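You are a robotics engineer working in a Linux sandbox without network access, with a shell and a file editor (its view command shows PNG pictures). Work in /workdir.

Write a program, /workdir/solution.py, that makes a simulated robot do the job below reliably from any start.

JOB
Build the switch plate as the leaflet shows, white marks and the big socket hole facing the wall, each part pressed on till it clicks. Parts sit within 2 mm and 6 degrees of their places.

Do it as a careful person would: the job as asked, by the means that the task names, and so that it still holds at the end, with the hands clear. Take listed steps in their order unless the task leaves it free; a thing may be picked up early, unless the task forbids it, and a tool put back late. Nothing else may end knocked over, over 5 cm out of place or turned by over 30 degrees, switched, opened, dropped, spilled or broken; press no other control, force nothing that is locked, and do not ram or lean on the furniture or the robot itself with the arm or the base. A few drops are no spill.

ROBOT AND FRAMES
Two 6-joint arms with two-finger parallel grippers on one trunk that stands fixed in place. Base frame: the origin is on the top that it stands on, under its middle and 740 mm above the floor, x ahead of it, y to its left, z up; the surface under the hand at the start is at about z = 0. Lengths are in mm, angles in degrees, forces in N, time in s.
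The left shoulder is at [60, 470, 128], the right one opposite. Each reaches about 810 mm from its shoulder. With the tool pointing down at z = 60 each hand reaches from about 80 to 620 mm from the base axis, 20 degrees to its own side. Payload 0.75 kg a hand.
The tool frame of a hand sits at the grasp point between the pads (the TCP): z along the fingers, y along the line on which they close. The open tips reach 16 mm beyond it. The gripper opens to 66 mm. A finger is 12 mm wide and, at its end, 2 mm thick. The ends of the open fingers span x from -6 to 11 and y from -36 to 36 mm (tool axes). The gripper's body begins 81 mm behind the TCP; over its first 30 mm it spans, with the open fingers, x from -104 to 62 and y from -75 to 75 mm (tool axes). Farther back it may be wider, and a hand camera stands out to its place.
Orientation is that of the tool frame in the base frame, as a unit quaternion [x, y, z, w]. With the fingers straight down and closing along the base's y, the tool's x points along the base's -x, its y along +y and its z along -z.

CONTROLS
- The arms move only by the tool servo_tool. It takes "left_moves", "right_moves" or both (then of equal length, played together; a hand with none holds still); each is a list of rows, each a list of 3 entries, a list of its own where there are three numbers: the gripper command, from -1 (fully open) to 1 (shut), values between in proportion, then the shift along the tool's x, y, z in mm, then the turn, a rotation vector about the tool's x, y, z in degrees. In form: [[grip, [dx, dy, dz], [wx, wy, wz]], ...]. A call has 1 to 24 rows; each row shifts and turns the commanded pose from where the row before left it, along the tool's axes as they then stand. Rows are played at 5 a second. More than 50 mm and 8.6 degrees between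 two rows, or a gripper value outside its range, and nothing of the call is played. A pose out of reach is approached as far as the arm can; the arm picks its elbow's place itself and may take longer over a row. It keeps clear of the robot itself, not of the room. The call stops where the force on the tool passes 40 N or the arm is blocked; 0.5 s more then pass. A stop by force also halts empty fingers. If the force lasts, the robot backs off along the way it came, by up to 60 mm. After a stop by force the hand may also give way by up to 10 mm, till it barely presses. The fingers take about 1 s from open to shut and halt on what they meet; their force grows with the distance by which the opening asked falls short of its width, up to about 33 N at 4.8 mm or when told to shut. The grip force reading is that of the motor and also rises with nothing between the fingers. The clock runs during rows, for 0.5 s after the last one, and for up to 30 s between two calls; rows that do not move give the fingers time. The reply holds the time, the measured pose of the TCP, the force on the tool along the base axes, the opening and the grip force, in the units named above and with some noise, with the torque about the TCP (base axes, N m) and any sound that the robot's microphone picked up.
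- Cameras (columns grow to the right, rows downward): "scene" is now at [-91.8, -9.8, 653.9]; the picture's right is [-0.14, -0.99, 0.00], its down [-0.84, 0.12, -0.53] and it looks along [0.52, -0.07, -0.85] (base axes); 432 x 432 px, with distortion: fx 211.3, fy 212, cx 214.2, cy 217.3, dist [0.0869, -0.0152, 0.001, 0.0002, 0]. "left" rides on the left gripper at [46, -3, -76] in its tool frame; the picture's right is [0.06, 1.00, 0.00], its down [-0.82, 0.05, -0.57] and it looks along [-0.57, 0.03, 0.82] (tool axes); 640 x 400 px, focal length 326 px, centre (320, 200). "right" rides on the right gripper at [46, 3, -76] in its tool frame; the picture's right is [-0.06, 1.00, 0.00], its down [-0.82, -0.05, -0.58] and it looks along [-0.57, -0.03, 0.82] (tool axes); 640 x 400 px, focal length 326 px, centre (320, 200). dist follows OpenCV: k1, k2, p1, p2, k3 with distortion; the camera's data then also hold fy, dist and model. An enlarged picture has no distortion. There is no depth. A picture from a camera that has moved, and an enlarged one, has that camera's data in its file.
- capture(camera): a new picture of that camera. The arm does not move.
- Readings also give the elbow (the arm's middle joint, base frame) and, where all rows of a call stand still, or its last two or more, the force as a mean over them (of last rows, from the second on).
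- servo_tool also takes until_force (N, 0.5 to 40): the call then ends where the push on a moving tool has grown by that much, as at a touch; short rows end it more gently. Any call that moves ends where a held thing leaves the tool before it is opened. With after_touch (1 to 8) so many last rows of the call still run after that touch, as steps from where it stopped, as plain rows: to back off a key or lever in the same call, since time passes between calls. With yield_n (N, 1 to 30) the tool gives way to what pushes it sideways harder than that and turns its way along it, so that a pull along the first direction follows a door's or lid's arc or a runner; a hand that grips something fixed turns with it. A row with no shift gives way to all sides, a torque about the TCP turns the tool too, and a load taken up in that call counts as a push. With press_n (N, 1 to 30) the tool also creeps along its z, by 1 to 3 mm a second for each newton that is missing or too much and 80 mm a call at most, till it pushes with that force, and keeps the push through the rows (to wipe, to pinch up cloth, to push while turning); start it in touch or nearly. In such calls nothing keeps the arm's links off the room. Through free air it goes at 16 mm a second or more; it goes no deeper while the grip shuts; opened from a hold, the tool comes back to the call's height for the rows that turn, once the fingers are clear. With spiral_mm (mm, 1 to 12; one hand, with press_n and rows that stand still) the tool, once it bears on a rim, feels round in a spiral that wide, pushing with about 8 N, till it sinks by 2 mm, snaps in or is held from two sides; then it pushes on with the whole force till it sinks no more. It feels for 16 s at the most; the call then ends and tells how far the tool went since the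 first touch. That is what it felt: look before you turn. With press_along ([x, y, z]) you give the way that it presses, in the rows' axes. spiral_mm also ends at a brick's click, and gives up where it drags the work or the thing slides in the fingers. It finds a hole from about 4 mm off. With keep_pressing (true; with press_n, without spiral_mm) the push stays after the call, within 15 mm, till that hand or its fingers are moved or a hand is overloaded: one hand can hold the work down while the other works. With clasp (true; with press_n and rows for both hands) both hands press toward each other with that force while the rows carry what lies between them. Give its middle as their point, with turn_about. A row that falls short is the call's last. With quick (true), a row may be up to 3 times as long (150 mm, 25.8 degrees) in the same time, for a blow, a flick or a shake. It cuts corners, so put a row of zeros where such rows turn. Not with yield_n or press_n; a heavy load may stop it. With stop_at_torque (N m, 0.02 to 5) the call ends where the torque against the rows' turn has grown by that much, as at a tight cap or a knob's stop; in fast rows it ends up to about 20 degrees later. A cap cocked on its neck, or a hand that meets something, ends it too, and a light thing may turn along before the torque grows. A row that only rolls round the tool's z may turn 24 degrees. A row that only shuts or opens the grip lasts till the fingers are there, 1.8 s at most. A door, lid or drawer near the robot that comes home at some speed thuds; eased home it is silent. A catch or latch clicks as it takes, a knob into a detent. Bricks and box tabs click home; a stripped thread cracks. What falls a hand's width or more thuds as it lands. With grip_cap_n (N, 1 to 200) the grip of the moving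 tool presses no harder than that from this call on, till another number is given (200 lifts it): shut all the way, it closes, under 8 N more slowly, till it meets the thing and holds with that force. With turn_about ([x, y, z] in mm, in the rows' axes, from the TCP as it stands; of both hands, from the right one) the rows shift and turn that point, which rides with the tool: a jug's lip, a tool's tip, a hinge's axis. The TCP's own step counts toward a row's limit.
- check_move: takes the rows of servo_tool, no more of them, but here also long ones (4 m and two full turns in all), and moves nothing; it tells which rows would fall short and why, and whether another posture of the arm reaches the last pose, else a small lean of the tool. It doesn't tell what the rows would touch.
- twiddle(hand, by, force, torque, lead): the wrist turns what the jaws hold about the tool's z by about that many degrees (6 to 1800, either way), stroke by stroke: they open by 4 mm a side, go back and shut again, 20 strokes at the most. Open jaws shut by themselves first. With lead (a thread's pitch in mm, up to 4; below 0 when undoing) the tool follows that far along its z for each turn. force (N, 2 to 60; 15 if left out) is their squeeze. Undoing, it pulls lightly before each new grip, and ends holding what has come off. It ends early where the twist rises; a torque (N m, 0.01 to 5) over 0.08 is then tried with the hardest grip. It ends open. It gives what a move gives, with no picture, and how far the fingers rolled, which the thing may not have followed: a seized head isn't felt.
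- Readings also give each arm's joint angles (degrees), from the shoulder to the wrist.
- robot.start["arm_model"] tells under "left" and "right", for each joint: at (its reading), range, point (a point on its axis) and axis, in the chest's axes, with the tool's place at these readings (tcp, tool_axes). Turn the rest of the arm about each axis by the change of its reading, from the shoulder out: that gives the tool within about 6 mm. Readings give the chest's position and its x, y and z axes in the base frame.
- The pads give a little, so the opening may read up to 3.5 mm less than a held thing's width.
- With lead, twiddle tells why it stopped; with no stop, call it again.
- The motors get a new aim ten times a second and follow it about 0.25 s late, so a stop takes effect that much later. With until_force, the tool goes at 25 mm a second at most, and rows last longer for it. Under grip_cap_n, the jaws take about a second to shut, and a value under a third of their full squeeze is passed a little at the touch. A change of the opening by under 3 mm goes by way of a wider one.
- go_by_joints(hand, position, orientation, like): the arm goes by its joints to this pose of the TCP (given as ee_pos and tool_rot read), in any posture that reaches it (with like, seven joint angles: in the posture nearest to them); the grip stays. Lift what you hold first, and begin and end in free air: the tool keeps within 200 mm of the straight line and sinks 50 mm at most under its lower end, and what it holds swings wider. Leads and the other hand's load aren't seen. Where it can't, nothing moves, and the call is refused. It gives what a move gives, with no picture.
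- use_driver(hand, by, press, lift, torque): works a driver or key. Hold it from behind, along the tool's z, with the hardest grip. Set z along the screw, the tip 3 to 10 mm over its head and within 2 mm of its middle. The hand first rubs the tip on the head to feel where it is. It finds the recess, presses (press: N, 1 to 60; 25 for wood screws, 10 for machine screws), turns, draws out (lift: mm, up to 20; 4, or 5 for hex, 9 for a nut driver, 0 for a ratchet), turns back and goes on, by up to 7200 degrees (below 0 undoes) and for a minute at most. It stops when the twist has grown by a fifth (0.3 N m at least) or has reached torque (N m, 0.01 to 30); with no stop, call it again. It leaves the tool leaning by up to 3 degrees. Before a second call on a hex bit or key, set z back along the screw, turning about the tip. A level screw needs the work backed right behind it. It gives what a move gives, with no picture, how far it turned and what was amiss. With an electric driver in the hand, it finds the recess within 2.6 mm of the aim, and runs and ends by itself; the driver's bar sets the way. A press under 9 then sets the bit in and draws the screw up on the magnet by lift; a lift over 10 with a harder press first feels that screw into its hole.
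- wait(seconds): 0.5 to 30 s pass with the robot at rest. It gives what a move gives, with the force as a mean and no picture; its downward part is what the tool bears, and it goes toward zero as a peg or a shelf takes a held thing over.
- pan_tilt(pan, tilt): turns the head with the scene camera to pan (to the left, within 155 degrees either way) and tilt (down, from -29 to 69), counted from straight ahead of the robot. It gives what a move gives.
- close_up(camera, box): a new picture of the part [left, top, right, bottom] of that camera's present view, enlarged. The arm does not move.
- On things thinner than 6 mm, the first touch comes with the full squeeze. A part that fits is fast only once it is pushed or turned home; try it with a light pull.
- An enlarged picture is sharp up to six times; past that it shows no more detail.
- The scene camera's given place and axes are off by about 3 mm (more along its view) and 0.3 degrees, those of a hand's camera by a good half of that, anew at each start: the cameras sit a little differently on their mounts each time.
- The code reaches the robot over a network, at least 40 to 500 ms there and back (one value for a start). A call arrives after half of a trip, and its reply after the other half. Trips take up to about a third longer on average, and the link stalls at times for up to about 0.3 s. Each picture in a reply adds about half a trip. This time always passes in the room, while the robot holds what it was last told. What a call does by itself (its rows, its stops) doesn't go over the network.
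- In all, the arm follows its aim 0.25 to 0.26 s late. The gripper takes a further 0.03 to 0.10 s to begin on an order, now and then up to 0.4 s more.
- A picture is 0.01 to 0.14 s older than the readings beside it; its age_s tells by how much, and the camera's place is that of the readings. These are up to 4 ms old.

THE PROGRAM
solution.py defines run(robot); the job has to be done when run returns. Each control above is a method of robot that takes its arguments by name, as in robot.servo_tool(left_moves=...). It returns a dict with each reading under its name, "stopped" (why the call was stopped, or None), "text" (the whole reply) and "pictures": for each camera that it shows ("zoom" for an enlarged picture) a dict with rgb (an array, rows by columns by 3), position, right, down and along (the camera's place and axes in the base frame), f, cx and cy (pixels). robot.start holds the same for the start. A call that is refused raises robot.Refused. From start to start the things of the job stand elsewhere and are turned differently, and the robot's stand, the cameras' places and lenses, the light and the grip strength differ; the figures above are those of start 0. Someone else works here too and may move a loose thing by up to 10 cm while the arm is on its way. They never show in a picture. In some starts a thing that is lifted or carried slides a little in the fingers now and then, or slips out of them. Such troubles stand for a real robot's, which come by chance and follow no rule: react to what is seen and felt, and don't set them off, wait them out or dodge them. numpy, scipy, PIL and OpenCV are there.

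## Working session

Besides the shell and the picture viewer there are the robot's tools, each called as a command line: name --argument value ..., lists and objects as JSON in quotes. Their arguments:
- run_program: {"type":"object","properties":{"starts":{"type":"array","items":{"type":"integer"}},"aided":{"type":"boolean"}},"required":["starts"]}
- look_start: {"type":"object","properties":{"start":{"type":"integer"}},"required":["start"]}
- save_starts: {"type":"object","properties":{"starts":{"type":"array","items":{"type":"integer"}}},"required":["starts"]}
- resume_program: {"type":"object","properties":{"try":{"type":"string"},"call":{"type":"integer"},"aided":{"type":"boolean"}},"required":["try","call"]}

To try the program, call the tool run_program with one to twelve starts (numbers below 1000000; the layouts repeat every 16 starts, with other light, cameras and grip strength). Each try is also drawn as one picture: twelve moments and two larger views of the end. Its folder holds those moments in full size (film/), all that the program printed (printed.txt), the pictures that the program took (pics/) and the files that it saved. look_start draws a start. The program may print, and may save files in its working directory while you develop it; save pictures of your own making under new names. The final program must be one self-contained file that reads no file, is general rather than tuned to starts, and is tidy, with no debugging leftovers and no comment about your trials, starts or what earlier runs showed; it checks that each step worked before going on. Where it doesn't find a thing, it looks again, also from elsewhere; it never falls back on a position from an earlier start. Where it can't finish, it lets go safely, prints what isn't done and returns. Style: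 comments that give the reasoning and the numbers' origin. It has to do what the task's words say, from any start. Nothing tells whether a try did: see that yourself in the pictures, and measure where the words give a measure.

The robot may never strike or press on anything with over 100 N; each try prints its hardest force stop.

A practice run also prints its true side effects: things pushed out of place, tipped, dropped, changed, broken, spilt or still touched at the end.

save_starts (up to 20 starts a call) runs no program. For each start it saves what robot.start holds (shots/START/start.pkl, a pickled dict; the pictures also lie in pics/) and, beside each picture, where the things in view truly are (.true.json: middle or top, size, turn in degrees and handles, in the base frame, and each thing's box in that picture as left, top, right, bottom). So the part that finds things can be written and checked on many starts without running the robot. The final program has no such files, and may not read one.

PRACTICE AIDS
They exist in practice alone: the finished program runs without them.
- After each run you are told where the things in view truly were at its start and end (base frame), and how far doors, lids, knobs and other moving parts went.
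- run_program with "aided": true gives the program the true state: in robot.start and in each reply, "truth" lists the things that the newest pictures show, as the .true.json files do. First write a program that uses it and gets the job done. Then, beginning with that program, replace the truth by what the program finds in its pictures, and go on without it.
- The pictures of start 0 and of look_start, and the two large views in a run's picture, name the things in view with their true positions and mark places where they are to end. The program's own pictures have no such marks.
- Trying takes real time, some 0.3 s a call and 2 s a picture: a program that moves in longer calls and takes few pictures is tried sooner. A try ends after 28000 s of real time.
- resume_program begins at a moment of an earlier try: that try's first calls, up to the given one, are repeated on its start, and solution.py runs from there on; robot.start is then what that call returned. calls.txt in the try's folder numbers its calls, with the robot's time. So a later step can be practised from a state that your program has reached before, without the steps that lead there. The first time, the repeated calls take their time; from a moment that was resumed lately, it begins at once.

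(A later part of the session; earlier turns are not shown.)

```bash
cd /workdir && cat src/10_base.py src/15_box.py src/20_shape.py src/25_things.py
```

```text
import collections
import itertools

import cv2
import numpy as np
from scipy.optimize import least_squares
from scipy.spatial.transform import Rotation

# Lengths are in mm and angles in degrees. A pose is a 4 x 4 matrix.


# ---------------------------------------------------------------- geometry

def unit(v):
    v = np.asarray(v, float)
    return v / np.maximum(np.linalg.norm(v, axis=-1, keepdims=True), 1e-12)


def pose(shift=(0, 0, 0), turn=(0, 0, 0)):
    """The pose with this origin and this rotation vector."""
    T = np.eye(4)
    T[:3, :3] = cv2.Rodrigues(np.radians(np.asarray(turn, float)))[0]
    T[:3, 3] = shift
    return T


def flat_pose(x, y, z, yaw):
    return pose((x, y, z), (0, 0, yaw))


def inv(T):
    out = np.eye(4)
    out[:3, :3] = T[:3, :3].T
    out[:3, 3] = -T[:3, :3].T @ T[:3, 3]
    return out


def apply(T, points):
    return np.asarray(points, float) @ T[:3, :3].T + T[:3, 3]


def turn_of(T):
    return Rotation.from_matrix(T[:3, :3]).as_rotvec(degrees=True)


def yaw_of(T):
    return np.degrees(np.arctan2(T[1, 0] - T[0, 1], T[0, 0] + T[1, 1]))


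def tilt_of(T):
    return np.degrees(np.arccos(np.clip(T[2, 2], -1, 1)))


def gap(A, B):
    """Distance and angle between two poses."""
    return np.linalg.norm(A[:3, 3] - B[:3, 3]), np.linalg.norm(turn_of(inv(A) @ B))


def change_between(A, B):
    """The shift and the turn, in base axes, that take pose A to pose B."""
    return np.concatenate([B[:3, 3] - A[:3, 3], turn_of(B @ inv(A))])


def changed(T, change):
    out = pose(turn=change[3:]) @ T
    out[:3, 3] = T[:3, 3] + change[:3]
    return out


def raised(T, height):
    return pose((0, 0, height)) @ T


def wrap(angle, period=360.0):
    return (angle + period / 2) % period - period / 2


def corners(low, high):
    return np.array(list(itertools.product(*zip(low, high))), float)


class View:
    """A picture with its pinhole camera; T is the camera's pose (right, down, along)."""

    def __init__(self, picture):
        self.f, self.centre = picture["f"], np.array([picture["cx"], picture["cy"]]) - 0.5
        self.rgb = np.ascontiguousarray(picture["rgb"][..., :3], dtype=np.uint8)
        self.size = np.array(self.rgb.shape[1::-1])
        K = np.array([[self.f, 0, self.centre[0]], [0, self.f, self.centre[1]], [0, 0, 1]])
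        self.lens, self.dist = K.copy(), picture.get("dist")
        self.lens[1, 1] = picture.get("fy", self.f)
        if self.dist is not None:
            self.dist = np.array(self.dist, float)
            maps = cv2.initUndistortRectifyMap(self.lens, self.dist, None, K, self.size.tolist(),
                                               cv2.CV_32FC1)
            self.rgb = cv2.remap(self.rgb, *maps, cv2.INTER_LINEAR, borderMode=cv2.BORDER_REPLICATE)
        axes = np.column_stack([picture["right"], picture["down"], picture["along"]])
        self.T = np.eye(4)
        self.T[:3, :3] = Rotation.from_matrix(axes).as_matrix()
        self.T[:3, 3] = picture["position"]
        # In the logarithm an edge's strength is a contrast, whatever the lighting.
        self.log = np.log(self.rgb.astype(np.float32) + 25)

    def pixels(self, in_camera):
        depth = np.maximum(in_camera[..., 2:], 1e-3)
        return self.centre + self.f * in_camera[..., :2] / depth

    def project(self, points):
        return self.pixels(apply(inv(self.T), points))

    def rays(self, pixels):
        xy = (np.asarray(pixels, float) - self.centre) / self.f
        return np.concatenate([xy, np.ones_like(xy[..., :1])], -1) @ self.T[:3, :3].T

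    def on_level(self, pixels, z):
        rays = self.rays(pixels)
        return self.T[:3, 3] + rays * (z - self.T[2, 3]) / np.minimum(rays[..., 2:], -1e-3)

    def inside(self, pixels, margin=0):
        return np.all((pixels >= margin) & (pixels <= self.size - 1 - margin), axis=-1)

    def sample(self, image, pixels):
        grid = np.asarray(pixels, np.float32)
        if not grid.size:
            return np.zeros(grid.shape[:-1] + image.shape[2:], image.dtype)
        flat = grid.reshape(len(grid), -1, 2)
        out = cv2.remap(image, flat, None, cv2.INTER_LINEAR, borderMode=cv2.BORDER_REPLICATE)
        return out.reshape(grid.shape[:-1] + image.shape[2:])

    def close_up(self, robot, camera, points):
        """A new picture of this view's camera, enlarged around the points (six times at most)."""
        pixels = cv2.projectPoints(apply(inv(self.T), points), np.zeros(3), np.zeros(3),
                                   self.lens, self.dist)[0][:, 0]
        low, high = np.clip([pixels.min(axis=0), pixels.max(axis=0)], 0, self.size)
        size = np.ceil(self.size * np.clip(np.max((high - low) / self.size), 1 / 6, 1))
        corner = np.round(np.clip((low + high - size) / 2, 0, self.size - size))
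        box = np.concatenate([corner, corner + size]).astype(int).tolist()
        view = View(robot.close_up(camera=camera, box=box)["pictures"]["zoom"])
        view.T = self.T
        return view


class Box:
    """The room that something takes up."""

    def __init__(self, low, high, T=np.eye(4)):
        self.T = T @ pose(np.add(low, high) / 2)
        self.half = np.subtract(high, low) / 2

    def distance(self, points):
        beyond = np.abs((points - self.T[:3, 3]) @ self.T[:3, :3]) - self.half
        return np.linalg.norm(np.maximum(beyond, 0), axis=-1) + np.minimum(beyond.max(axis=-1), 0)

    def corners(self, margin=0.0):
        return apply(self.T, corners(-self.half - margin, self.half + margin))

    def solid(self, margin=0.0):
        """Its six planes: normal and offset."""
        normals = np.vstack([self.T[:3, :3].T, -self.T[:3, :3].T])
        return np.column_stack([normals, normals @ self.T[:3, 3] + np.tile(self.half, 2) + margin])


# ---------------------------------------------------------------- edge models

class Shape:
    """Points along the edges of a rigid thing, and the convex solids that may hide them.

    Each point has the edge's direction, the normals of the two faces that meet there, the way
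    'out' across the edge, the radius that the edge is rounded by, a sign (+1: brighter outside,
    -1: darker outside, 0: either) and whether it shows only as an outline.
    """

    def __init__(self, step):
        self.step = step
        self.rows = np.zeros((0, 18))
        self.solids = []
        self.bulk = []      # boxes (low, high) that the thing fills
        self.white = None   # points on its mark
        self.turns = (0,)   # the turns about z that leave its outline as it is
        self.alike = (0,)   # and those that make no difference at all
        self.few = 20       # so many of its edge points may well match by chance

    def edge(self, a, b, n1, n2, out, sign=0, radius=0.0, outline=False, count=None):
        a, b = np.asarray(a, float), np.asarray(b, float)
        count = count or max(2, int(np.linalg.norm(b - a) / self.step))
        at = a + (b - a) * ((np.arange(count) + 0.75) / (count + 0.5))[:, None]
        rest = np.concatenate([unit(b - a), n1, n2, unit(out), [radius, sign, outline]])
        self.rows = np.vstack([self.rows, np.hstack([at, np.tile(rest, (count, 1))])])

    def block(self, low, high, T=np.eye(4)):
        """A box that only hides things."""
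        self.solids.append(Box(low, high, T).solid())

    def box(self, low, high, radius=0.0, sign=0, T=np.eye(4), only=None):
        """A box with rounded edges that shows by its outline."""
        self.block(low, high, T)
        ends = np.array([np.add(low, radius), np.subtract(high, radius)], float)
        for k, (si, sj) in itertools.product(range(3), itertools.product((0, 1), repeat=2)):
            i, j = (k + 1) % 3, (k + 2) % 3
            line = ends.copy()
            line[:, i], line[:, j] = ends[si, i], ends[sj, j]
            n1, n2 = T[:3, i] * (2 * si - 1), T[:3, j] * (2 * sj - 1)
            if only is None or only(n1 + n2):
                self.edge(*apply(T, line), n1, n2, n1 + n2, sign, radius, True)

    def polygon(self, points, sign=0, T=np.eye(4), count=None):
        """A flat figure in the xy plane of T, seen from +z; points run anticlockwise."""
        points = apply(T, np.column_stack([points, np.zeros(len(points))]))
        for a, b in zip(points, np.roll(points, -1, axis=0)):
            self.edge(a, b, T[:3, 2], T[:3, 2], np.cross(b - a, T[:3, 2]), sign, count=count)

    def rectangle(self, x0, x1, y0, y1, sign=0, T=np.eye(4), count=None):
        self.polygon([(x0, y0), (x1, y0), (x1, y1), (x0, y1)], sign, T, count)

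    def circle(self, x, y, radius, sign=0, T=np.eye(4), sides=12):
        angle = np.arange(sides) * 2 * np.pi / sides
        outer = radius / np.cos(np.pi / sides)
        self.polygon(np.column_stack([x + outer * np.cos(angle), y + outer * np.sin(angle)]),
                     sign, T, 1)

    def turned(self, profile, sign=0, sides=48):
        """A convex solid of revolution about z; profile lists (radius, z) from the foot up."""
        angle = np.arange(sides) * 2 * np.pi / sides
        radial = np.column_stack([np.cos(angle), np.sin(angle), np.zeros(sides)])
        up = np.array([0.0, 0.0, 1.0])
        bands = list(zip(profile, profile[1:]))
        faces = [unit(radial * (z1 - z0) + up * (r0 - r1)) for (r0, z0), (r1, z1) in bands]
        rings = [np.tile(-up, (sides, 1))] + faces + [np.tile(up, (sides, 1))]
        planes = [[0, 0, -1, -profile[0][1]], [0, 0, 1, profile[-1][1]]]
        for s in range(sides):
            along = 0.1 * np.cross(up, radial[s])
            for (r, z), below, above in zip(profile, rings, rings[1:]):
                at = radial[s] * r + up * z
                self.edge(at - along, at + along, below[s], above[s], below[s] + above[s],
                          sign, outline=True, count=1)
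            between = unit(radial[s] + radial[s - 1])
            for ((r0, z0), (r1, z1)), face in zip(bands, faces):
                planes.append([*face[s], face[s] @ (radial[s] * r0 + up * z0)])
                if z1 - z0 > 4:
                    self.edge(between * r0 + up * z0, between * r1 + up * z1, face[s],
                              face[s - 1], between, sign, outline=True)
        self.solids.append(np.array(planes, float))

    def add(self, other, T):
        """Joins another shape on, at pose T."""
        rows = other.rows.copy()
        rows[:, :15] = (rows[:, :15].reshape(-1, 3) @ T[:3, :3].T).reshape(-1, 15)
        rows[:, :3] += T[:3, 3]
        self.rows = np.vstack([self.rows, rows])
        self.solids += other.solids_at(T)

    def solids_at(self, T, margin=0.0):
        out = []
        for planes in self.solids:
            normals = planes[:, :3] @ T[:3, :3].T
            out.append(np.column_stack([normals, planes[:, 3] + normals @ T[:3, 3] + margin]))
        return out


def hidden(eye, points, solids):
    """Which points lie behind one of the convex solids (rows: normal, offset), seen from eye."""
    out = np.zeros(len(points), bool)
    for planes in solids:
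        rate = (points - eye) @ planes[:, :3].T
        rate = np.where(np.abs(rate) < 1e-9, 1e-9, rate)
        reach = (planes[:, 3] - planes[:, :3] @ eye) / rate
        enter = np.where(rate < 0, reach, 0).max(axis=1)
        leave = np.where(rate > 0, reach, 1).min(axis=1)
        out |= enter < np.minimum(leave, 1)
    return out


class Edges:
    """The edge points of a shape at pose T that a view shows."""

    def __init__(self, view, shape, T, blockers=()):
        rows = shape.rows
        eye = apply(inv(T), view.T[:3, 3])
        sight = unit(eye - rows[:, :3])
        faces = [np.sum(sight * rows[:, k:k + 3], axis=1) for k in (6, 9)]
        shown = np.where(rows[:, 17] > 0, faces[0] * faces[1] < 0, np.maximum(*faces) > 0.15)
        rows, sight = rows[shown], sight[shown]
        across = unit(np.cross(rows[:, 3:6], sight))
        across *= np.sign(np.sum(across * rows[:, 12:15], axis=1))[:, None]
        points = rows[:, :3] + across * rows[:, 15:16]
        world = apply(T, points)
        keep = view.inside(view.project(world), 3) & (apply(inv(view.T), world)[:, 2] > 20)
        keep[keep] = ~hidden(eye, points[keep] + across[keep] * (0.45 * rows[keep, 15:16]),
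                             shape.solids_at(np.eye(4), -0.08))
        keep[keep] = ~hidden(view.T[:3, 3], world[keep], blockers)
        self.view, self.points, self.sign = view, points[keep], rows[keep, 16]
        self.pixels = view.project(world[keep])
        self.scale = view.f / apply(inv(view.T), world[keep])[:, 2]  # pixels per mm
        self.tangent = unit(view.project(apply(T, self.points + 0.1 * rows[keep, 3:6])) - self.pixels)
        outward = view.project(apply(T, self.points + 0.1 * across[keep])) - self.pixels
        self.normal = self.tangent[:, ::-1] * [1, -1]
        self.normal *= np.sign(np.sum(self.normal * outward, axis=1))[:, None]

    def search(self, reach):
        """Finds for each point the three strongest steps in brightness within reach mm."""
        span = np.maximum(reach * self.scale, 3.0)
        half = int(np.clip(np.ceil(np.median(span) / 0.7), 5, 30))
        offsets = np.arange(-half - 2, half + 3) * (span / half)[:, None]
        sideways = np.linspace(-1, 1, 5) * np.clip(0.8 * self.scale, 1.5, 6)[:, None]
        grid = (self.pixels[:, None, None] + offsets[:, :, None, None] * self.normal[:, None, None]
                + sideways[:, None, :, None] * self.tangent[:, None, None])
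        profile = self.view.sample(self.view.rgb, grid).mean(axis=2, dtype=np.float32)
        slope = cv2.GaussianBlur(profile[:, 2:] - profile[:, :-2], (5, 1), 0.8)
        steepness = np.sqrt(np.mean(slope ** 2, axis=2))
        steepness[slope.mean(axis=2) * self.sign[:, None] < 0] = 0
        left, mid, right = steepness[:, :-2], steepness[:, 1:-1], steepness[:, 2:]
        contrast = mid / (profile[:, 2:-2].mean(axis=2) + 25)
        peaks = np.where((mid > left) & (mid >= right) & (contrast > 0.035), contrast, 0)
        fine = 0.5 * (left - right) / np.minimum(left - 2 * mid + right, -1e-6)
        where = offsets[:, 2:-2] + np.clip(fine, -0.5, 0.5) * (span / half)[:, None]
        best = np.argsort(-peaks, axis=1)[:, :3]
        self.found = np.take_along_axis(where, best, 1)
        self.strength = np.take_along_axis(peaks, best, 1)

    def misfit(self, T, tolerance):
        """Each point's distance in mm to its likeliest step, and the weight it deserves."""
        moved = np.sum((self.view.project(apply(T, self.points)) - self.pixels) * self.normal, 1)
        off = (self.found - moved[:, None]) / self.scale[:, None]
        width = np.maximum(tolerance, 0.6 / self.scale)[:, None]
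        weight = np.minimum(self.strength / 0.12, 1) / (1 + (off / width) ** 2) ** 2
        weight *= np.sqrt(self.strength / np.maximum(self.strength[:, :1], 1e-6))
        pick = np.arange(len(off)), weight.argmax(axis=1)
        return off[pick], weight[pick]

    def jacobian(self, T):
        """How the points move across their edges (mm) with a shift and turn in T's own axes."""
        M = inv(self.view.T) @ T
        at = apply(M, self.points)
        push = np.column_stack([self.normal, -np.sum(self.normal * at[:, :2], 1) / at[:, 2]])
        push = push @ M[:3, :3]
        return np.hstack([push, np.radians(np.cross(self.points, push))])


class Fit:
    """The pose at which a shape's edges lie on the edges in one or more views.

    spread says how far the guess may be off along and about its own axes; reaches are the
    search distances of the rounds. share is the part of the visible edge points that matched.
    """

    def __init__(self, views, shape, guess, spread, reaches, blockers=()):
        T, stiff = guess, np.diag(1.0 / np.square(spread))
        self.shape, self.T, self.share, self.count = shape, T, 0.0, 0
        for reach in reaches:
            sets = [e for e in (Edges(v, shape, T, blockers) for v in views) if len(e.points) > 3]
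            if not sets:
                return
            for edges in sets:
                edges.search(reach)
            for tolerance in reach * np.array([0.8, 0.5, 0.35, 0.25, 0.2]):
                off, weight = map(np.concatenate, zip(*(e.misfit(T, tolerance) for e in sets)))
                J = np.vstack([e.jacobian(T) for e in sets])
                # Neighbouring points share their errors, so each counts for less than its pixel.
                noise = np.concatenate([0.15 + 0.6 / e.scale for e in sets]) + 0.5 * tolerance
                JW = J.T * (weight / noise ** 2)
                drift = inv(guess) @ T
                step = np.linalg.solve(
                    JW @ J + stiff, JW @ off - stiff @ np.concatenate([drift[:3, 3], turn_of(drift)]))
                T = T @ pose(step[:3], step[3:])
        off, weight = map(np.concatenate, zip(*(e.misfit(T, 0.3) for e in sets)))
        near = np.concatenate([np.maximum(0.35, 1.0 / e.scale) for e in sets])
        matched = (np.abs(off) < near) & (weight > 0)
        self.T, self.share, self.count = T, matched.mean(), int(matched.sum())

    def merit(self):
        """The share, but less where only a few points were in sight."""
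        return self.share * self.count / (self.count + self.shape.few)


def best_of(fits, merit):
    """A list of the best fit, if it has at least that merit, else an empty one."""
    return [fit for fit in sorted(fits, key=Fit.merit)[-1:] if fit.merit() >= merit]


def sweep(view, shape, poses, reach, slack, blockers=()):
    """Slides a shape's edges across the picture, by up to reach mm from each of the poses.

    Gives (score, pose, swing) for each, best first. The score is the share of edge points that have
    a step of their direction within about slack mm; swing is the turn about the camera that takes
    the pose to where it scores that.
    """
    scale = view.f / np.median([apply(inv(view.T), T[:3, 3])[2] for T in poses])
    shrink = min(1.0, 1.5 / (slack * scale))
    span = int(reach * scale * shrink) + 1
    small = cv2.resize(view.log, None, fx=shrink, fy=shrink, interpolation=cv2.INTER_AREA)
    right, down = (cv2.Scharr(small, -1, *axis) / 16 for axis in ((1, 0), (0, 1)))
    step = np.mean(right ** 2 + down ** 2, axis=2) + 1e-9
    maps = []
    for angle in np.arange(16) * np.pi / 8:
        slope = right * float(np.cos(angle)) + down * float(np.sin(angle))
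        aligned = (np.mean(slope ** 2, axis=2) / step) ** 5 * (slope.mean(axis=2) > 0)
        maps.append(aligned * np.clip((np.sqrt(step) - 0.03) / 0.12, 0, 1))
    maps += [np.maximum(maps[k], maps[k - 8]) for k in range(16)]
    maps = np.array([np.pad(cv2.blur(cv2.dilate(m, np.ones((3, 3))), (3, 3)), span + 2) for m in maps])
    windows = np.lib.stride_tricks.sliding_window_view(maps, (2 * span + 1,) * 2, axis=(1, 2))
    results, eye = [], pose(view.T[:3, 3])
    for T in poses:
        edges = Edges(view, shape, T, blockers)
        if len(edges.points) < 12:
            continue
        angle = np.arctan2(edges.normal[:, 1], edges.normal[:, 0]) + np.pi * (edges.sign < 0)
        layer = np.round(angle * 8 / np.pi).astype(int) % 16 + 16 * (edges.sign == 0)
        column, row = ((edges.pixels + 0.5) * shrink).astype(int).T + 2
        scores = windows[layer, row, column].mean(axis=0)
        best = np.array(np.unravel_index(scores.argmax(), scores.shape))
        middle = edges.pixels.mean(axis=0)
        before, after = unit(view.rays([middle, middle + (best[::-1] - span) / shrink]))
        swing = eye @ pose(turn=np.degrees(np.cross(before, after))) @ inv(eye)
        results.append((scores.max(), T, swing))
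    return sorted(results, key=lambda result: -result[0])


def slid(view, T, swing):
    """Pose T moved at its own height to where the swing takes it in the picture."""
    out = T.copy()
    out[:3, 3] = view.on_level(view.project(apply(swing, T[:3, 3])), T[2, 3])
    return out


# ---------------------------------------------------------------- the things of the job
# All sizes were measured by fitting these models to enlarged pictures. The frame's axes: origin in
# the middle of its top, x along it to the robot's right, y to the wall. A part's axes: origin in
# the middle of its foot, y toward its white mark (or big hole), z up.

PITCH = 22.5          # width of one slot with its divider
FRAME_TOP = 46.0      # height of the frame's top over the table
BODY = 23.8           # a module's grey body, which goes into the slot, ends at this height
HEAD = 35.0           # and its dark head, which stays out, at this one
RINGS = ((0, 10.45, 4.75), (9.5, -8.85, 3.8), (-9.5, -8.85, 3.8))  # socket holes: x, y, radius
FRAME_BULK = [((-116, -36, -33), (116, 36, 0)), ((-150, -65, -FRAME_TOP), (150, 65, -33))]


def frame_shape(coarse=False):
    shape = Shape(12 if coarse else 4)
    board = pose((0, 0, -33))
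    shape.rectangle(-115.9, 115.9, -35.85, 35.85)
    shape.rectangle(-89, 89, -19.65, 19.65, 1)
    shape.polygon([(-13.2, -60.9), (13.2, -60.9), (0, -41.2)], 0, board, 6)
    shape.block((-115.9, -35.85, -33), (115.9, 35.85, -0.3))
    if coarse:
        shape.rectangle(-150, 150, -65, 65, 0, board)
        return shape
    for k, side in itertools.product((-2, -1, 0, 2, 3), (-1, 1)):
        x = k * PITCH + side * 1.17
        shape.edge((x, -18.5, 0), (x, 18.5, 0), (0, 0, 1), (0, 0, 1), (side, 0, 0), -1, count=14)
    for side in (-1, 1):
        shape.circle(side * 104.4, 0, 2.7, 1)
    return shape


def module_shape(form):
    shape = Shape(2)
    half = 10.95 if form == "switch" else 22.2
    shape.box((-half, -22.2, BODY), (half, 22.2, HEAD - 0.1), 0.8)
    shape.box((1.4 - half, -18.85, 0), (half - 1.4, 18.85, BODY + 2), 0.7)
    shape.bulk = [((-half, -22.2, BODY), (half, 22.2, HEAD)),
                  ((1.4 - half, -18.85, 0), (half - 1.4, 18.85, BODY))]
    shape.turns = range(0, 360, 90)
    top = pose((0, 0, HEAD + 0.1))
    if form == "switch":
        rocker = pose((0, 0, 36.85), (1.4, 0, 0))
        shape.box((-9.67, -20.25, -4), (9.67, 20.25, 0), 0.7, 0, rocker)
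        shape.rectangle(-6.17, 6.17, 11.85, 16.6, -1, rocker @ pose((0, 0, 0.15)), 8)
        shape.white, shape.turns = apply(rocker, corners((-4, 13.2, 0), (4, 15, 0))), (0, 180)
    elif form == "socket":
        shape.rectangle(-20.1, 20.1, -20.1, 20.1, -1, top, 12)
        for x, y, radius in RINGS:
            shape.circle(x, y, radius, -1, top)
            shape.circle(x, y, radius - 0.8, 1, top)
        shape.white = np.array([apply(flat_pose(x, y, HEAD, angle), (radius - 0.4, 0, 0))
                                for x, y, radius in RINGS for angle in range(0, 360, 30)])
    else:
        shape.rectangle(-19.75, -13.4, 15.4, 20.7, -1, top, 6)
        shape.turned([(3.05, HEAD), (3.05, 43.8), (1.5, 45.4)], -1, 24)
        shape.bulk.append(((-3, -3, HEAD), (3, 3, 46)))
        shape.white = corners((-18, 16.8, HEAD), (-15, 19, HEAD))
    return shape


def knob_shape():
    shape = Shape(1.5)
    shape.turned([(14.2, 0), (14.2, 1.5)])
    shape.turned([(13.2, 0.5), (13.2, 14.4), (11.95, 16)])
    shape.circle(0, 0, 11.95, 0, pose((0, 0, 16.05)), 24)
    shape.rectangle(-1.3, 1.3, 1.8, 12, -1, pose((0, 0, 16.1)), 8)
    shape.bulk = [((-13, -13, 0), (13, 13, 16))]
    shape.white = np.array([(x, y, 16) for x in (-0.9, 0, 0.9) for y in range(4, 12)])
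    shape.turns = range(0, 360, 3)
    return shape


def cover_shape():
    shape = Shape(3)
    shape.box((-122.5, -42, 0), (122.5, 42, 8.8), 2)
    shape.solids.clear()  # the window lets the view through; the four rims hide things instead
    for side in (-1, 1):
        T = pose(turn=(0, 0, 90 - 90 * side))
        shape.block((90.6, -39, 0), (119.5, 39, 8.8), T)
        shape.block((-119.5, 23, 0), (119.5, 39, 8.8), T)
        for z, way in ((0, -1), (8.8, 1)):
            shape.edge((side * 90.6, -22, z), (side * 90.6, 22, z), (-side, 0, 0), (0, 0, way),
                       (-side, 0, way), way < 0, count=20)
            shape.edge((-90, side * 23, z), (90, side * 23, z), (0, -side, 0), (0, 0, way),
                       (0, -side, way), way < 0, count=40)
    shape.bulk = [((-122.5, 23, 0), (122.5, 42, 9)), ((-122.5, -42, 0), (122.5, -23, 9)),
                  ((90.6, -42, 0), (122.5, 42, 9)), ((-122.5, -42, 0), (-90.6, 42, 9))]
    shape.alike, shape.few = (0, 180), 50
    return shape


def leaflet_shape():
    """An A3 sheet that leans back by 27 degrees; the origin is the middle of its foot."""
    shape = Shape(12)
    shape.rectangle(-210, 210, 0, 297, -1, LEAFLET_LEAN)
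    return shape


LEAFLET_LEAN = pose(turn=(63, 0, 0))
FRAME = frame_shape()
SHAPES = {"socket": module_shape("socket"), "switch": module_shape("switch"),
          "regulator": module_shape("regulator"), "knob": knob_shape(), "cover": cover_shape()}

# The ways in which a part can lie: upright, on each side, and upside down.
LIES = [(0, 0, 0), (90, 0, 0), (-90, 0, 0), (0, 90, 0), (0, -90, 0), (180, 0, 0)]


class Thing:
    """A part, at the pose at which it was last seen. The name's last word is its form."""

    def __init__(self, name, T, sure=True):
        self.name, self.form, self.T = name, name.split()[-1], T
        self.shape = SHAPES[self.form]
        self.sure = sure   # whether the scene camera has seen it well there

    def boxes(self, T=None):
        return [Box(*ends, self.T if T is None else T) for ends in self.shape.bulk]

    def outline(self, margin=0.0, T=None):
        return np.vstack([box.corners(margin) for box in self.boxes(T)])

    def hull(self):
        points = self.outline(T=np.eye(4))
        return Box(points.min(axis=0), points.max(axis=0), self.T)

    def middle(self):
        return self.outline().mean(axis=0)

    def reach(self):
        return self.hull().half[:2].max()

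    def stray(self, off):
        """How far a shift and a turn take it out of line; the turn counts at most of its length."""
        return np.linalg.norm(off[:2, 3]) + 0.7 * self.reach() * np.radians(abs(yaw_of(off)))

    def lying(self, turn):
        """The pose in which it lies on the table, at the origin, after that turn."""
        points = self.outline(T=pose(turn=turn))
        return pose((*-points.mean(axis=0)[:2], -points[:, 2].min()), turn)


def face_mark(view, shape, T, like=None):
    """Of the turns that fit a part's outline alike, the one that puts its mark on white.

    If the mark faces away, it is the turn nearest to the pose 'like'.
    """
    if shape.white is None:
        return T
    poses = [T @ pose(turn=(0, 0, turn)) for turn in shape.turns]
    if unit(view.T[:3, 3] - apply(T, shape.white[0])) @ T[:3, 2] < 0.2:
        return min(poses, key=lambda P: gap(P, T if like is None else like)[1])
    pixels = np.array([view.project(apply(P, shape.white)) for P in poses])
    return poses[view.sample(view.log, pixels).mean(axis=(1, 2)).argmax()]


def looks_dark(view, shape, T, blockers):
    """Whether a part's head is dark where it shows; the frame and the leaflet have edges like it."""
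    head, *others = (Box(*ends, T) for ends in shape.bulk)
    points = apply(head.T, head.half * list(itertools.product((-0.65, 0, 0.65), repeat=3)))
    points = points[~hidden(view.T[:3, 3], points, blockers + [box.solid() for box in others])]
    if len(points) < 4:
        return True
    darkness = np.median(view.sample(view.log, view.project(points))[:, :2].min(axis=1))
    return darkness < np.percentile(view.log[..., 1], 85) - 0.35


# The fingers in the tool's axes: their ends lie at z = 16 and reach from x = -0.6 to 9.3.
TIP = np.array([4.3, 0.0, 16.0])
OPEN = 66.0


def finger_shape(width):
    """The fingers as their hand's camera sees them; they widen toward the palm."""
    shape = Shape(1.5)
    facing = (0.4, 0, -1)
    for side in (-1, 1):
        def at(x, y, back):
            return x, side * (width / 2 + y), TIP[2] - back

        shape.edge(at(-0.6, 0, 0), at(9.3, 0, 0), facing, facing, (0, -side, 0), 1, count=16)
        shape.edge(at(-0.6, 0, 0), at(-16.3, 4.3, 45), facing, facing, (-1, 0, 0), 1)
        shape.edge(at(9.5, 2.1, 1), at(15.3, 14.9, 30), facing, facing, (1, 0, 0), 1)
        faces = [((0, 0, 1), at(0, 0, 0)), ((0, 0, -1), at(0, 0, 85)), ((0, -side, 0), at(0, 0, 0)),
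                 ((1, 0, 0.2), at(9.3, 0, 0)), ((-1, 0, 0.25), at(-0.6, 0, 0)),
                 ((0, side, 0.44), at(0, 1.7, 0))]
        shape.solids.append(np.array([[*unit(n), unit(n) @ point] for n, point in faces]))
    return shape


def finger_points(width):
    return np.array([(x, side * (width / 2 + y), TIP[2] - back)
                     for back in (0, 8, 16, 30, 50, 70) for side in (-1, 1)
                     for x in (-0.6 - 0.3 * back, TIP[0], 9.3 + 0.2 * back)
                     for y in (0, 2 + 0.44 * back)])
```

```bash
cd /workdir && cat src/30_chain.py src/32_bulk.py src/35_arm.py
```

```text
# ---------------------------------------------------------------- the arms

class Chain:
    """An arm's kinematics: waist, shoulder, elbow, forearm roll, wrist pitch, tool roll."""

    REAL = [0, 1, 3, 4, 5, 6]  # the arm model lists a third joint that doesn't move

    def __init__(self, start, side):
        model = start["arm_model"][side]
        at, self.range, axes, points = (
            np.array(model[key], float)[self.REAL] for key in ("at", "range", "axis", "point"))
        self.mirror = np.sign(axes[0, 2])
        self.shoulder = points[1] + start["chest position"]
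        upper = points[2] - points[1]
        self.upper = np.linalg.norm(upper)
        self.fore = np.linalg.norm(points[4] - points[2])
        self.hand = np.linalg.norm(model["tcp"] - points[4])
        outward = pose(turn=(0, 0, self.mirror * at[0]))[:3, 0]
        self.crook = np.degrees(np.arctan2(upper @ outward, upper[2])) - at[1]

    def links(self, q):
        """The poses of elbow, wrist and tool."""
        elbow = (pose(self.shoulder, (0, 0, self.mirror * q[0]))
                 @ pose(turn=(0, q[1] + self.crook, 0))
                 @ pose((0, 0, self.upper), (0, q[2] - self.crook, 0)))
        wrist = (elbow @ pose((0, 0, self.fore), (0, 0, self.mirror * q[3]))
                 @ pose(turn=(0, q[4], 0)))
        return elbow, wrist, wrist @ pose((0, 0, self.hand), (0, 0, self.mirror * q[5]))

    def forward(self, q):
        return self.links(q)[2]

    def jacobian(self, q, point=(0, 0, 0)):
        """Shift of a point of the tool, and the tool's turn, per degree of each joint."""
        elbow, wrist, tool = self.links(q)
        axes = np.array([(0, 0, self.mirror), elbow[:3, 1], elbow[:3, 1], self.mirror * elbow[:3, 2],
                         wrist[:3, 1], self.mirror * wrist[:3, 2]])
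        through = np.array([self.shoulder] * 2 + [elbow[:3, 3]] + [wrist[:3, 3]] * 3)
        return np.hstack([np.radians(np.cross(axes, apply(tool, point) - through)), axes]).T

    def solve(self, T):
        """The joint angles, elbow up, for a tool pose; out of reach the elbow comes out straight."""
        x, y, z = T[:3, 3] - self.hand * T[:3, 2] - self.shoulder
        waist = np.arctan2(y, x)
        bend = np.arccos(np.clip((x * x + y * y + z * z - self.upper ** 2 - self.fore ** 2)
                                 / (2 * self.upper * self.fore), -1, 1))
        lean = (np.arctan2(np.hypot(x, y), z)
                - np.arctan2(self.fore * np.sin(bend), self.upper + self.fore * np.cos(bend)))
        waist, bend, lean = np.degrees([waist, bend, lean])
        R = (pose(turn=(0, 0, waist)) @ pose(turn=(0, lean + bend, 0)))[:3, :3].T @ T[:3, :3]
        roll, pitch, spin = np.degrees([np.arctan2(R[1, 2], R[0, 2]),
                                        np.arccos(np.clip(R[2, 2], -1, 1)),
                                        np.arctan2(R[2, 1], -R[2, 0])])
        return np.array([self.mirror * waist, lean - self.crook, bend + self.crook,
                         self.mirror * roll, pitch, self.mirror * spin])


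# The robot's fixed parts, measured in the scene picture: the camera's pole, which leans back from
# its foot, and each arm's plate and turret.
ROBOT_BULK = [Box((-55, -55, 0), (55, 55, 14)), Box((-42, -42, 0), (42, 42, 70)),
              Box((-32, -32, 0), (32, 32, 420), pose((0, 0, 30), (0, -28, 0)))] + [
    Box(*ends, pose((60, y, 0))) for y in (-470, 470)
    for ends in (((-260, -104, 0), (104, 104, 24)), ((-260, -72, 0), (72, 72, 160)))]


# The hand behind its fingers, in the tool's axes: the rail with the camera, the bracket on the other
# side, and the motor. The outer measures are the robot's data; the rest was seen in the scene picture.
HAND_BULK = [((-32, -75, -120), (32, 75, -81)), ((20, -20, -115), (62, 20, -66)),
             ((-108, -34, -155), (-30, 34, -81)), ((-36, -36, -230), (36, 36, -111))]
HAND_POINTS = np.vstack([list(itertools.product(*np.linspace(*ends, 4).T)) for ends in HAND_BULK])


class Trouble(Exception):
    """A step didn't work as it should."""


class Listener:
    """Passes calls on to the robot, and keeps count of the latched parts by the sounds it hears."""

    def __init__(self, robot):
        self.robot, self.start, self.Refused = robot, robot.start, robot.Refused
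        self.latched = 0

    def __getattr__(self, control):
        def call(**arguments):
            reply = getattr(self.robot, control)(**arguments)
            for line in reply.get("text", "").splitlines():
                if line.startswith("heard"):
                    self.latched += line.count("snap") + line.count("click") - line.count("pop")
            return reply

        return call


class Arm:
    """Moves one hand to true poses.

    The readings are off by an angle for each joint, which calibrate() finds. Each joint is a soft
    spring with friction: within BAND of its aim it only creeps (time constant CREEP), and it rests
    'bias' off its aim, by gravity and because rows aren't played exactly. The bias is estimated
    from how the joint answers each call.
    """

    BAND = np.array([0.2, 1.1, 0.45, 0.15, 0.35, 0.25])    # degrees, from step responses
    CREEP = np.array([4.0, 16.0, 6.0, 2.5, 4.0, 3.0])      # seconds, likewise
    STIFFNESS = np.array([0.75, 4.6, 3.96, 1.36, 0.65, 0.18])   # N m per degree, from the force readings

    def __init__(self, robot, side):
        self.robot, self.side = robot, side
        self.chain = Chain(robot.start, side)
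        self.offsets, self.base, self.calibrated = np.zeros(6), np.eye(4), False
        self.opening = OPEN   # what the fingers are told
        self.load = self.held = None   # the thing in the fingers, and its pose in the tool's axes
        self.read(robot.start)
        picture = robot.start["pictures"].get(side) or robot.capture(camera=side)["pictures"][side]
        self.camera = View(picture)
        self.mount = inv(self.chain.forward(self.q)) @ self.camera.T
        self.lose_aim()

    def read(self, reply):
        # Joint angles come rounded to 0.1 degrees, which is 0.8 mm at the hand; the position
        # reading is finer, so the angles are moved the least that makes them agree with it.
        q = np.array(reply[self.side + "_joint angles"], float)[Chain.REAL]
        miss = reply[self.side + "_ee_pos"] - self.chain.forward(q)[:3, 3]
        self.q = q + np.linalg.pinv(self.chain.jacobian(q)[:3]) @ miss
        self.width = reply[self.side + "_width"]
        self.force = np.array(reply.get(self.side + "_mean force", reply[self.side + "_wrist_force"]))
        self.time, self.stopped = reply["time"], reply["stopped"]
        self.reply = reply  # DEBUG

    def tool(self, q):
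        return self.base @ self.chain.forward(q + self.offsets)

    @property
    def T(self):
        """Where the tool truly is."""
        return self.tool(self.q)

    def joints_for(self, T):
        return self.chain.solve(inv(self.base) @ T) - self.offsets

    def allows(self, q):
        """Whether a posture keeps off the joints' limits and off a straight elbow or wrist."""
        low, high = self.chain.range.T
        return bool(np.all((q > low + 6) & (q < high - 6)) and q[4] > 12
                    and min(q[2], q[2] + self.offsets[2]) > self.chain.crook + 14)

    def holds(self):
        return self.load is not None and self.width > 12   # no part is held by less than 19 mm

    def boxes(self, margin=0.0):
        elbow, _, tool = (self.base @ T for T in self.chain.links(self.q + self.offsets))
        upper = elbow @ pose(turn=(0, self.chain.crook - self.q[2] - self.offsets[2], 0))
        parts = [(ends, tool) for ends in HAND_BULK + [((-25, -60, -81), (25, 60, 16))]]
        parts += [(((-35, -35, -35), (35, 35, self.chain.fore)), elbow),
                  (((-35, -45, -self.chain.upper), (35, 45, 35)), upper)]
        return [Box(np.subtract(low, margin), np.add(high, margin), T) for (low, high), T in parts]

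    def clearance(self, q, boxes, width, load=()):
        """The least gap between the boxes or the table and this arm, with points of its load."""
        elbow, _, tool = (self.base @ T for T in self.chain.links(q + self.offsets))
        forearm = [(0, 0, z) for z in np.linspace(0, self.chain.fore, 8)]
        groups = [(apply(tool, np.vstack([finger_points(width), *load])), 0),
                  (apply(tool, HAND_POINTS), 7), (apply(elbow, forearm), 50)]
        points = np.vstack([points for points, _ in groups])
        padding = np.concatenate([np.full(len(points), pad) for points, pad in groups])
        return np.min([points[:, 2]] + [box.distance(points) for box in boxes] - padding)

    # ---- moving

    def sag(self):
        """How far gravity holds the joints off their aim, as measured at rest."""
        reach = np.hypot(*(self.chain.links(self.q)[1][:2, 3] - self.chain.shoulder[:2]))
        return np.array([0, 0.15 + 0.002 * reach, 0.3, 0, 0, 0])

    def lose_aim(self):
        """After a stop the robot's aim, where the next row starts, is only known to be near."""
        self.aim, self.bias, self.doubt = self.chain.forward(self.q), self.sag(), np.full(6, 0.5 ** 2)

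    def anchor(self):
        """Makes the aim exactly known, by a move to where the hand already is. For free air only."""
        aim = self.chain.forward(self.q - self.sag())
        try:
            self.read(self.robot.go_by_joints(
                hand=self.side, position=aim[:3, 3].tolist(),
                orientation=Rotation.from_matrix(aim[:3, :3]).as_quat().tolist(),
                like=np.insert(self.q, 2, 0).tolist()))
        except self.robot.Refused:
            trace("anchor refused")
            return
        self.aim, self.bias, self.doubt = aim, self.sag(), np.full(6, 0.1 ** 2)

    def play(self, aims, free=True):
        """Sends the joints' aims as rows; in free air it learns the bias from the answer."""
        rows, grip = [], float(np.clip(1 - 2 * self.opening / OPEN, -1, 1))
        for aim in map(self.chain.forward, aims):
            distance, angle = gap(self.aim, aim)
            for left in range(int(max(distance / 45, angle / 8)) + 1, 0, -1):
                step = inv(self.aim) @ aim
                shift, turn = np.round(step[:3, 3] / left, 3), np.round(turn_of(step) / left, 3)
                rows.append([grip, shift.tolist(), turn.tolist()])
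                self.aim = self.aim @ pose(shift, turn)
        before, since = self.q, self.time
        for first in range(0, len(rows), 24):
            try:
                self.read(self.robot.servo_tool(**{self.side + "_moves": rows[first:first + 24]}))
            except self.robot.Refused as refusal:
                self.stopped = str(refusal)
            if self.load and not self.holds():
                self.lose_aim()
                raise Trouble(f"the {self.load.name} has slipped out of the fingers")
            if self.stopped:
                self.lose_aim()
                raise Trouble(f"the {self.side} arm was stopped: {self.stopped}")
        self.doubt += len(aims) * np.square([0.015, 0.02, 0.03, 0.03, 0.04, 0.03])
        if free:
            self.learn(aims[-1], before, min(self.time - since, 0.2 * len(rows) + 1.2))

    def learn(self, aim, before, seconds):
        """A Kalman step on the bias, from how far the joints went against how far they should."""
        share = 1 - np.exp(-seconds / self.CREEP)
        pull = aim + self.bias - before
        held = np.clip(pull, -self.BAND, self.BAND)
        surprise = self.q - before - (pull - held) - share * held
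        slid = (pull != held) | (np.abs(surprise) > share * self.BAND + 0.15)
        slope = np.where(slid, 1, share)
        noise = np.where(slid, 0.8 * self.BAND, [0.02, 0.025, 0.04, 0.04, 0.04, 0.04]) ** 2
        gain = self.doubt * slope / (self.doubt * slope ** 2 + noise)
        self.bias += gain * surprise
        self.doubt *= 1 - gain * slope

    def follow(self, path, free=True):
        """Passes through the postures, one a row, leading each joint by its friction."""
        path = np.array([self.q, *path])
        lead = np.clip(3 * np.diff(path, axis=0), -0.7 * self.BAND, 0.7 * self.BAND)
        self.play(path[1:] + lead - self.bias, free)

    def line(self, T, step=20.0, free=True):
        """A straight move that slows down toward its end."""
        change = change_between(self.T, T)
        distance, angle = gap(self.T, T)
        count = int(max(distance / step, angle / 5)) + 2
        self.follow([self.joints_for(changed(self.T, change * np.sin(np.pi / 2 * k / count)))
                     for k in range(1, count + 1)], free)

    def nudge(self, T, point=TIP, free=True):
        """One correction toward T, in which the place of a point of the tool counts most.

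        The aim leads each joint so far that it creeps, but doesn't break loose and overshoot.
        """
        weights = np.array([10, 10, 4, 1.5, 1.5, 1.5])
        J = self.chain.jacobian(self.q + self.offsets, point) * weights[:, None]
        wanted = weights * change_between(self.T @ pose(point), T @ pose(point))
        error = np.linalg.solve(J.T @ J + np.diag([3, 3, 6, 3, 3, 1]) ** 2, J.T @ wanted)
        lead = np.clip(0.25 * self.CREEP * error, -0.6 * self.BAND, 0.6 * self.BAND)
        self.play([self.q + 0.8 * error + lead - self.bias] * 4, free)

    def steer(self, T, shoulder, free):
        """Like nudge, for the foot of the load, with the height left to the shoulder's given aim."""
        point, lever = self.held[:3, 3], np.radians(self.load.reach())
        weights = np.array([10, 10, 0.3, 1 + 4 * lever, 1 + 4 * lever, 1 + 8 * lever])
        J = self.chain.jacobian(self.q + self.offsets, point) * weights[:, None]
        wanted = weights * change_between(self.T @ pose(point), T @ pose(point))
        error = np.linalg.solve(J.T @ J + np.diag([3, 1e3, 4, 3, 3, 1]) ** 2, J.T @ wanted)
        aim = self.q + 0.8 * error + np.clip(0.25 * self.CREEP * error, -0.6 * self.BAND, 0.6 * self.BAND)
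        aim[1] = shoulder
        bias = self.bias[1]
        self.play([aim - self.bias] * 3, free)
        self.bias[1] = bias

    def push(self, T, force):
        """Holds pose T and pushes the fingertips down, by aiming each spring past it for its torque."""
        lever = np.degrees(self.chain.jacobian(self.q + self.offsets, TIP)[2]) / 1000
        aim = self.joints_for(T) - self.bias - force * lever / self.STIFFNESS
        self.play(np.linspace(self.chain.solve(self.aim), aim, 4)[[1, 2, 3, 3]], free=False)

    def settle(self, T, within=1.0, tries=6, point=TIP):
        for _ in range(tries):
            if max(gap(self.T @ pose(point), T @ pose(point))) < within:
                break
            self.nudge(T, point)
            trace("  settle", change_between(T @ pose(point), self.T @ pose(point)), self.chain.solve(self.aim) + self.bias - self.q, self.bias)

    def set_fingers(self, opening, free=False):
        """Opens or shuts the fingers while the joints are left without pull, so the hand stays."""
        self.opening = opening
        self.play([self.q - self.bias] * 3, free)

    # ---- looking

    def look(self, points=None):
        """A picture from this hand, enlarged around the points if given, with the true camera."""
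        self.camera.T = self.T @ self.mount
        if points is not None:
            return self.camera.close_up(self.robot, self.side, points)
        view = View(self.robot.capture(camera=self.side)["pictures"][self.side])
        view.T = self.camera.T
        return view

    def fingers(self, margin=1.0):
        return finger_shape(self.width).solids_at(self.T, margin)

    def fit_mount(self, views):
        """Finds where the camera sits from where it sees the fingers."""
        for view in views:
            view.T = self.mount
        fit = Fit(views, finger_shape(self.width), np.eye(4), (2, 2, 2, 0.2, 0.2, 0.2), (4, 3, 2, 1, 0.5))
        trace("mount", show(fit.T), fit.share)
        if fit.share > 0.4:
            self.mount = inv(fit.T) @ self.mount

    def fit_offsets(self, sightings, frame):
        """Finds the joints' offsets from sightings of the frame: (posture, its pose in the camera).

        The shoulder may also shift, because the frame's place is only the scene camera's word.
        """
        def misfits(x):
            errors = [change_between(frame, pose(x[6:]) @ self.chain.forward(q + x[:6]) @ self.mount @ seen)
                      for q, seen in sightings]
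            return np.concatenate([np.ravel(errors / np.repeat([0.7, 0.25], 3)), x[:6] / 3, x[6:] / (6, 6, 2)])

        result = least_squares(misfits, np.zeros(9), loss="soft_l1", f_scale=2)
        trace("offsets", result.x, result.fun[:-9].reshape(-1, 6).std(axis=0) * np.repeat([0.7, 0.25], 3))
        self.offsets, self.base = result.x[:6], pose(result.x[6:])
```

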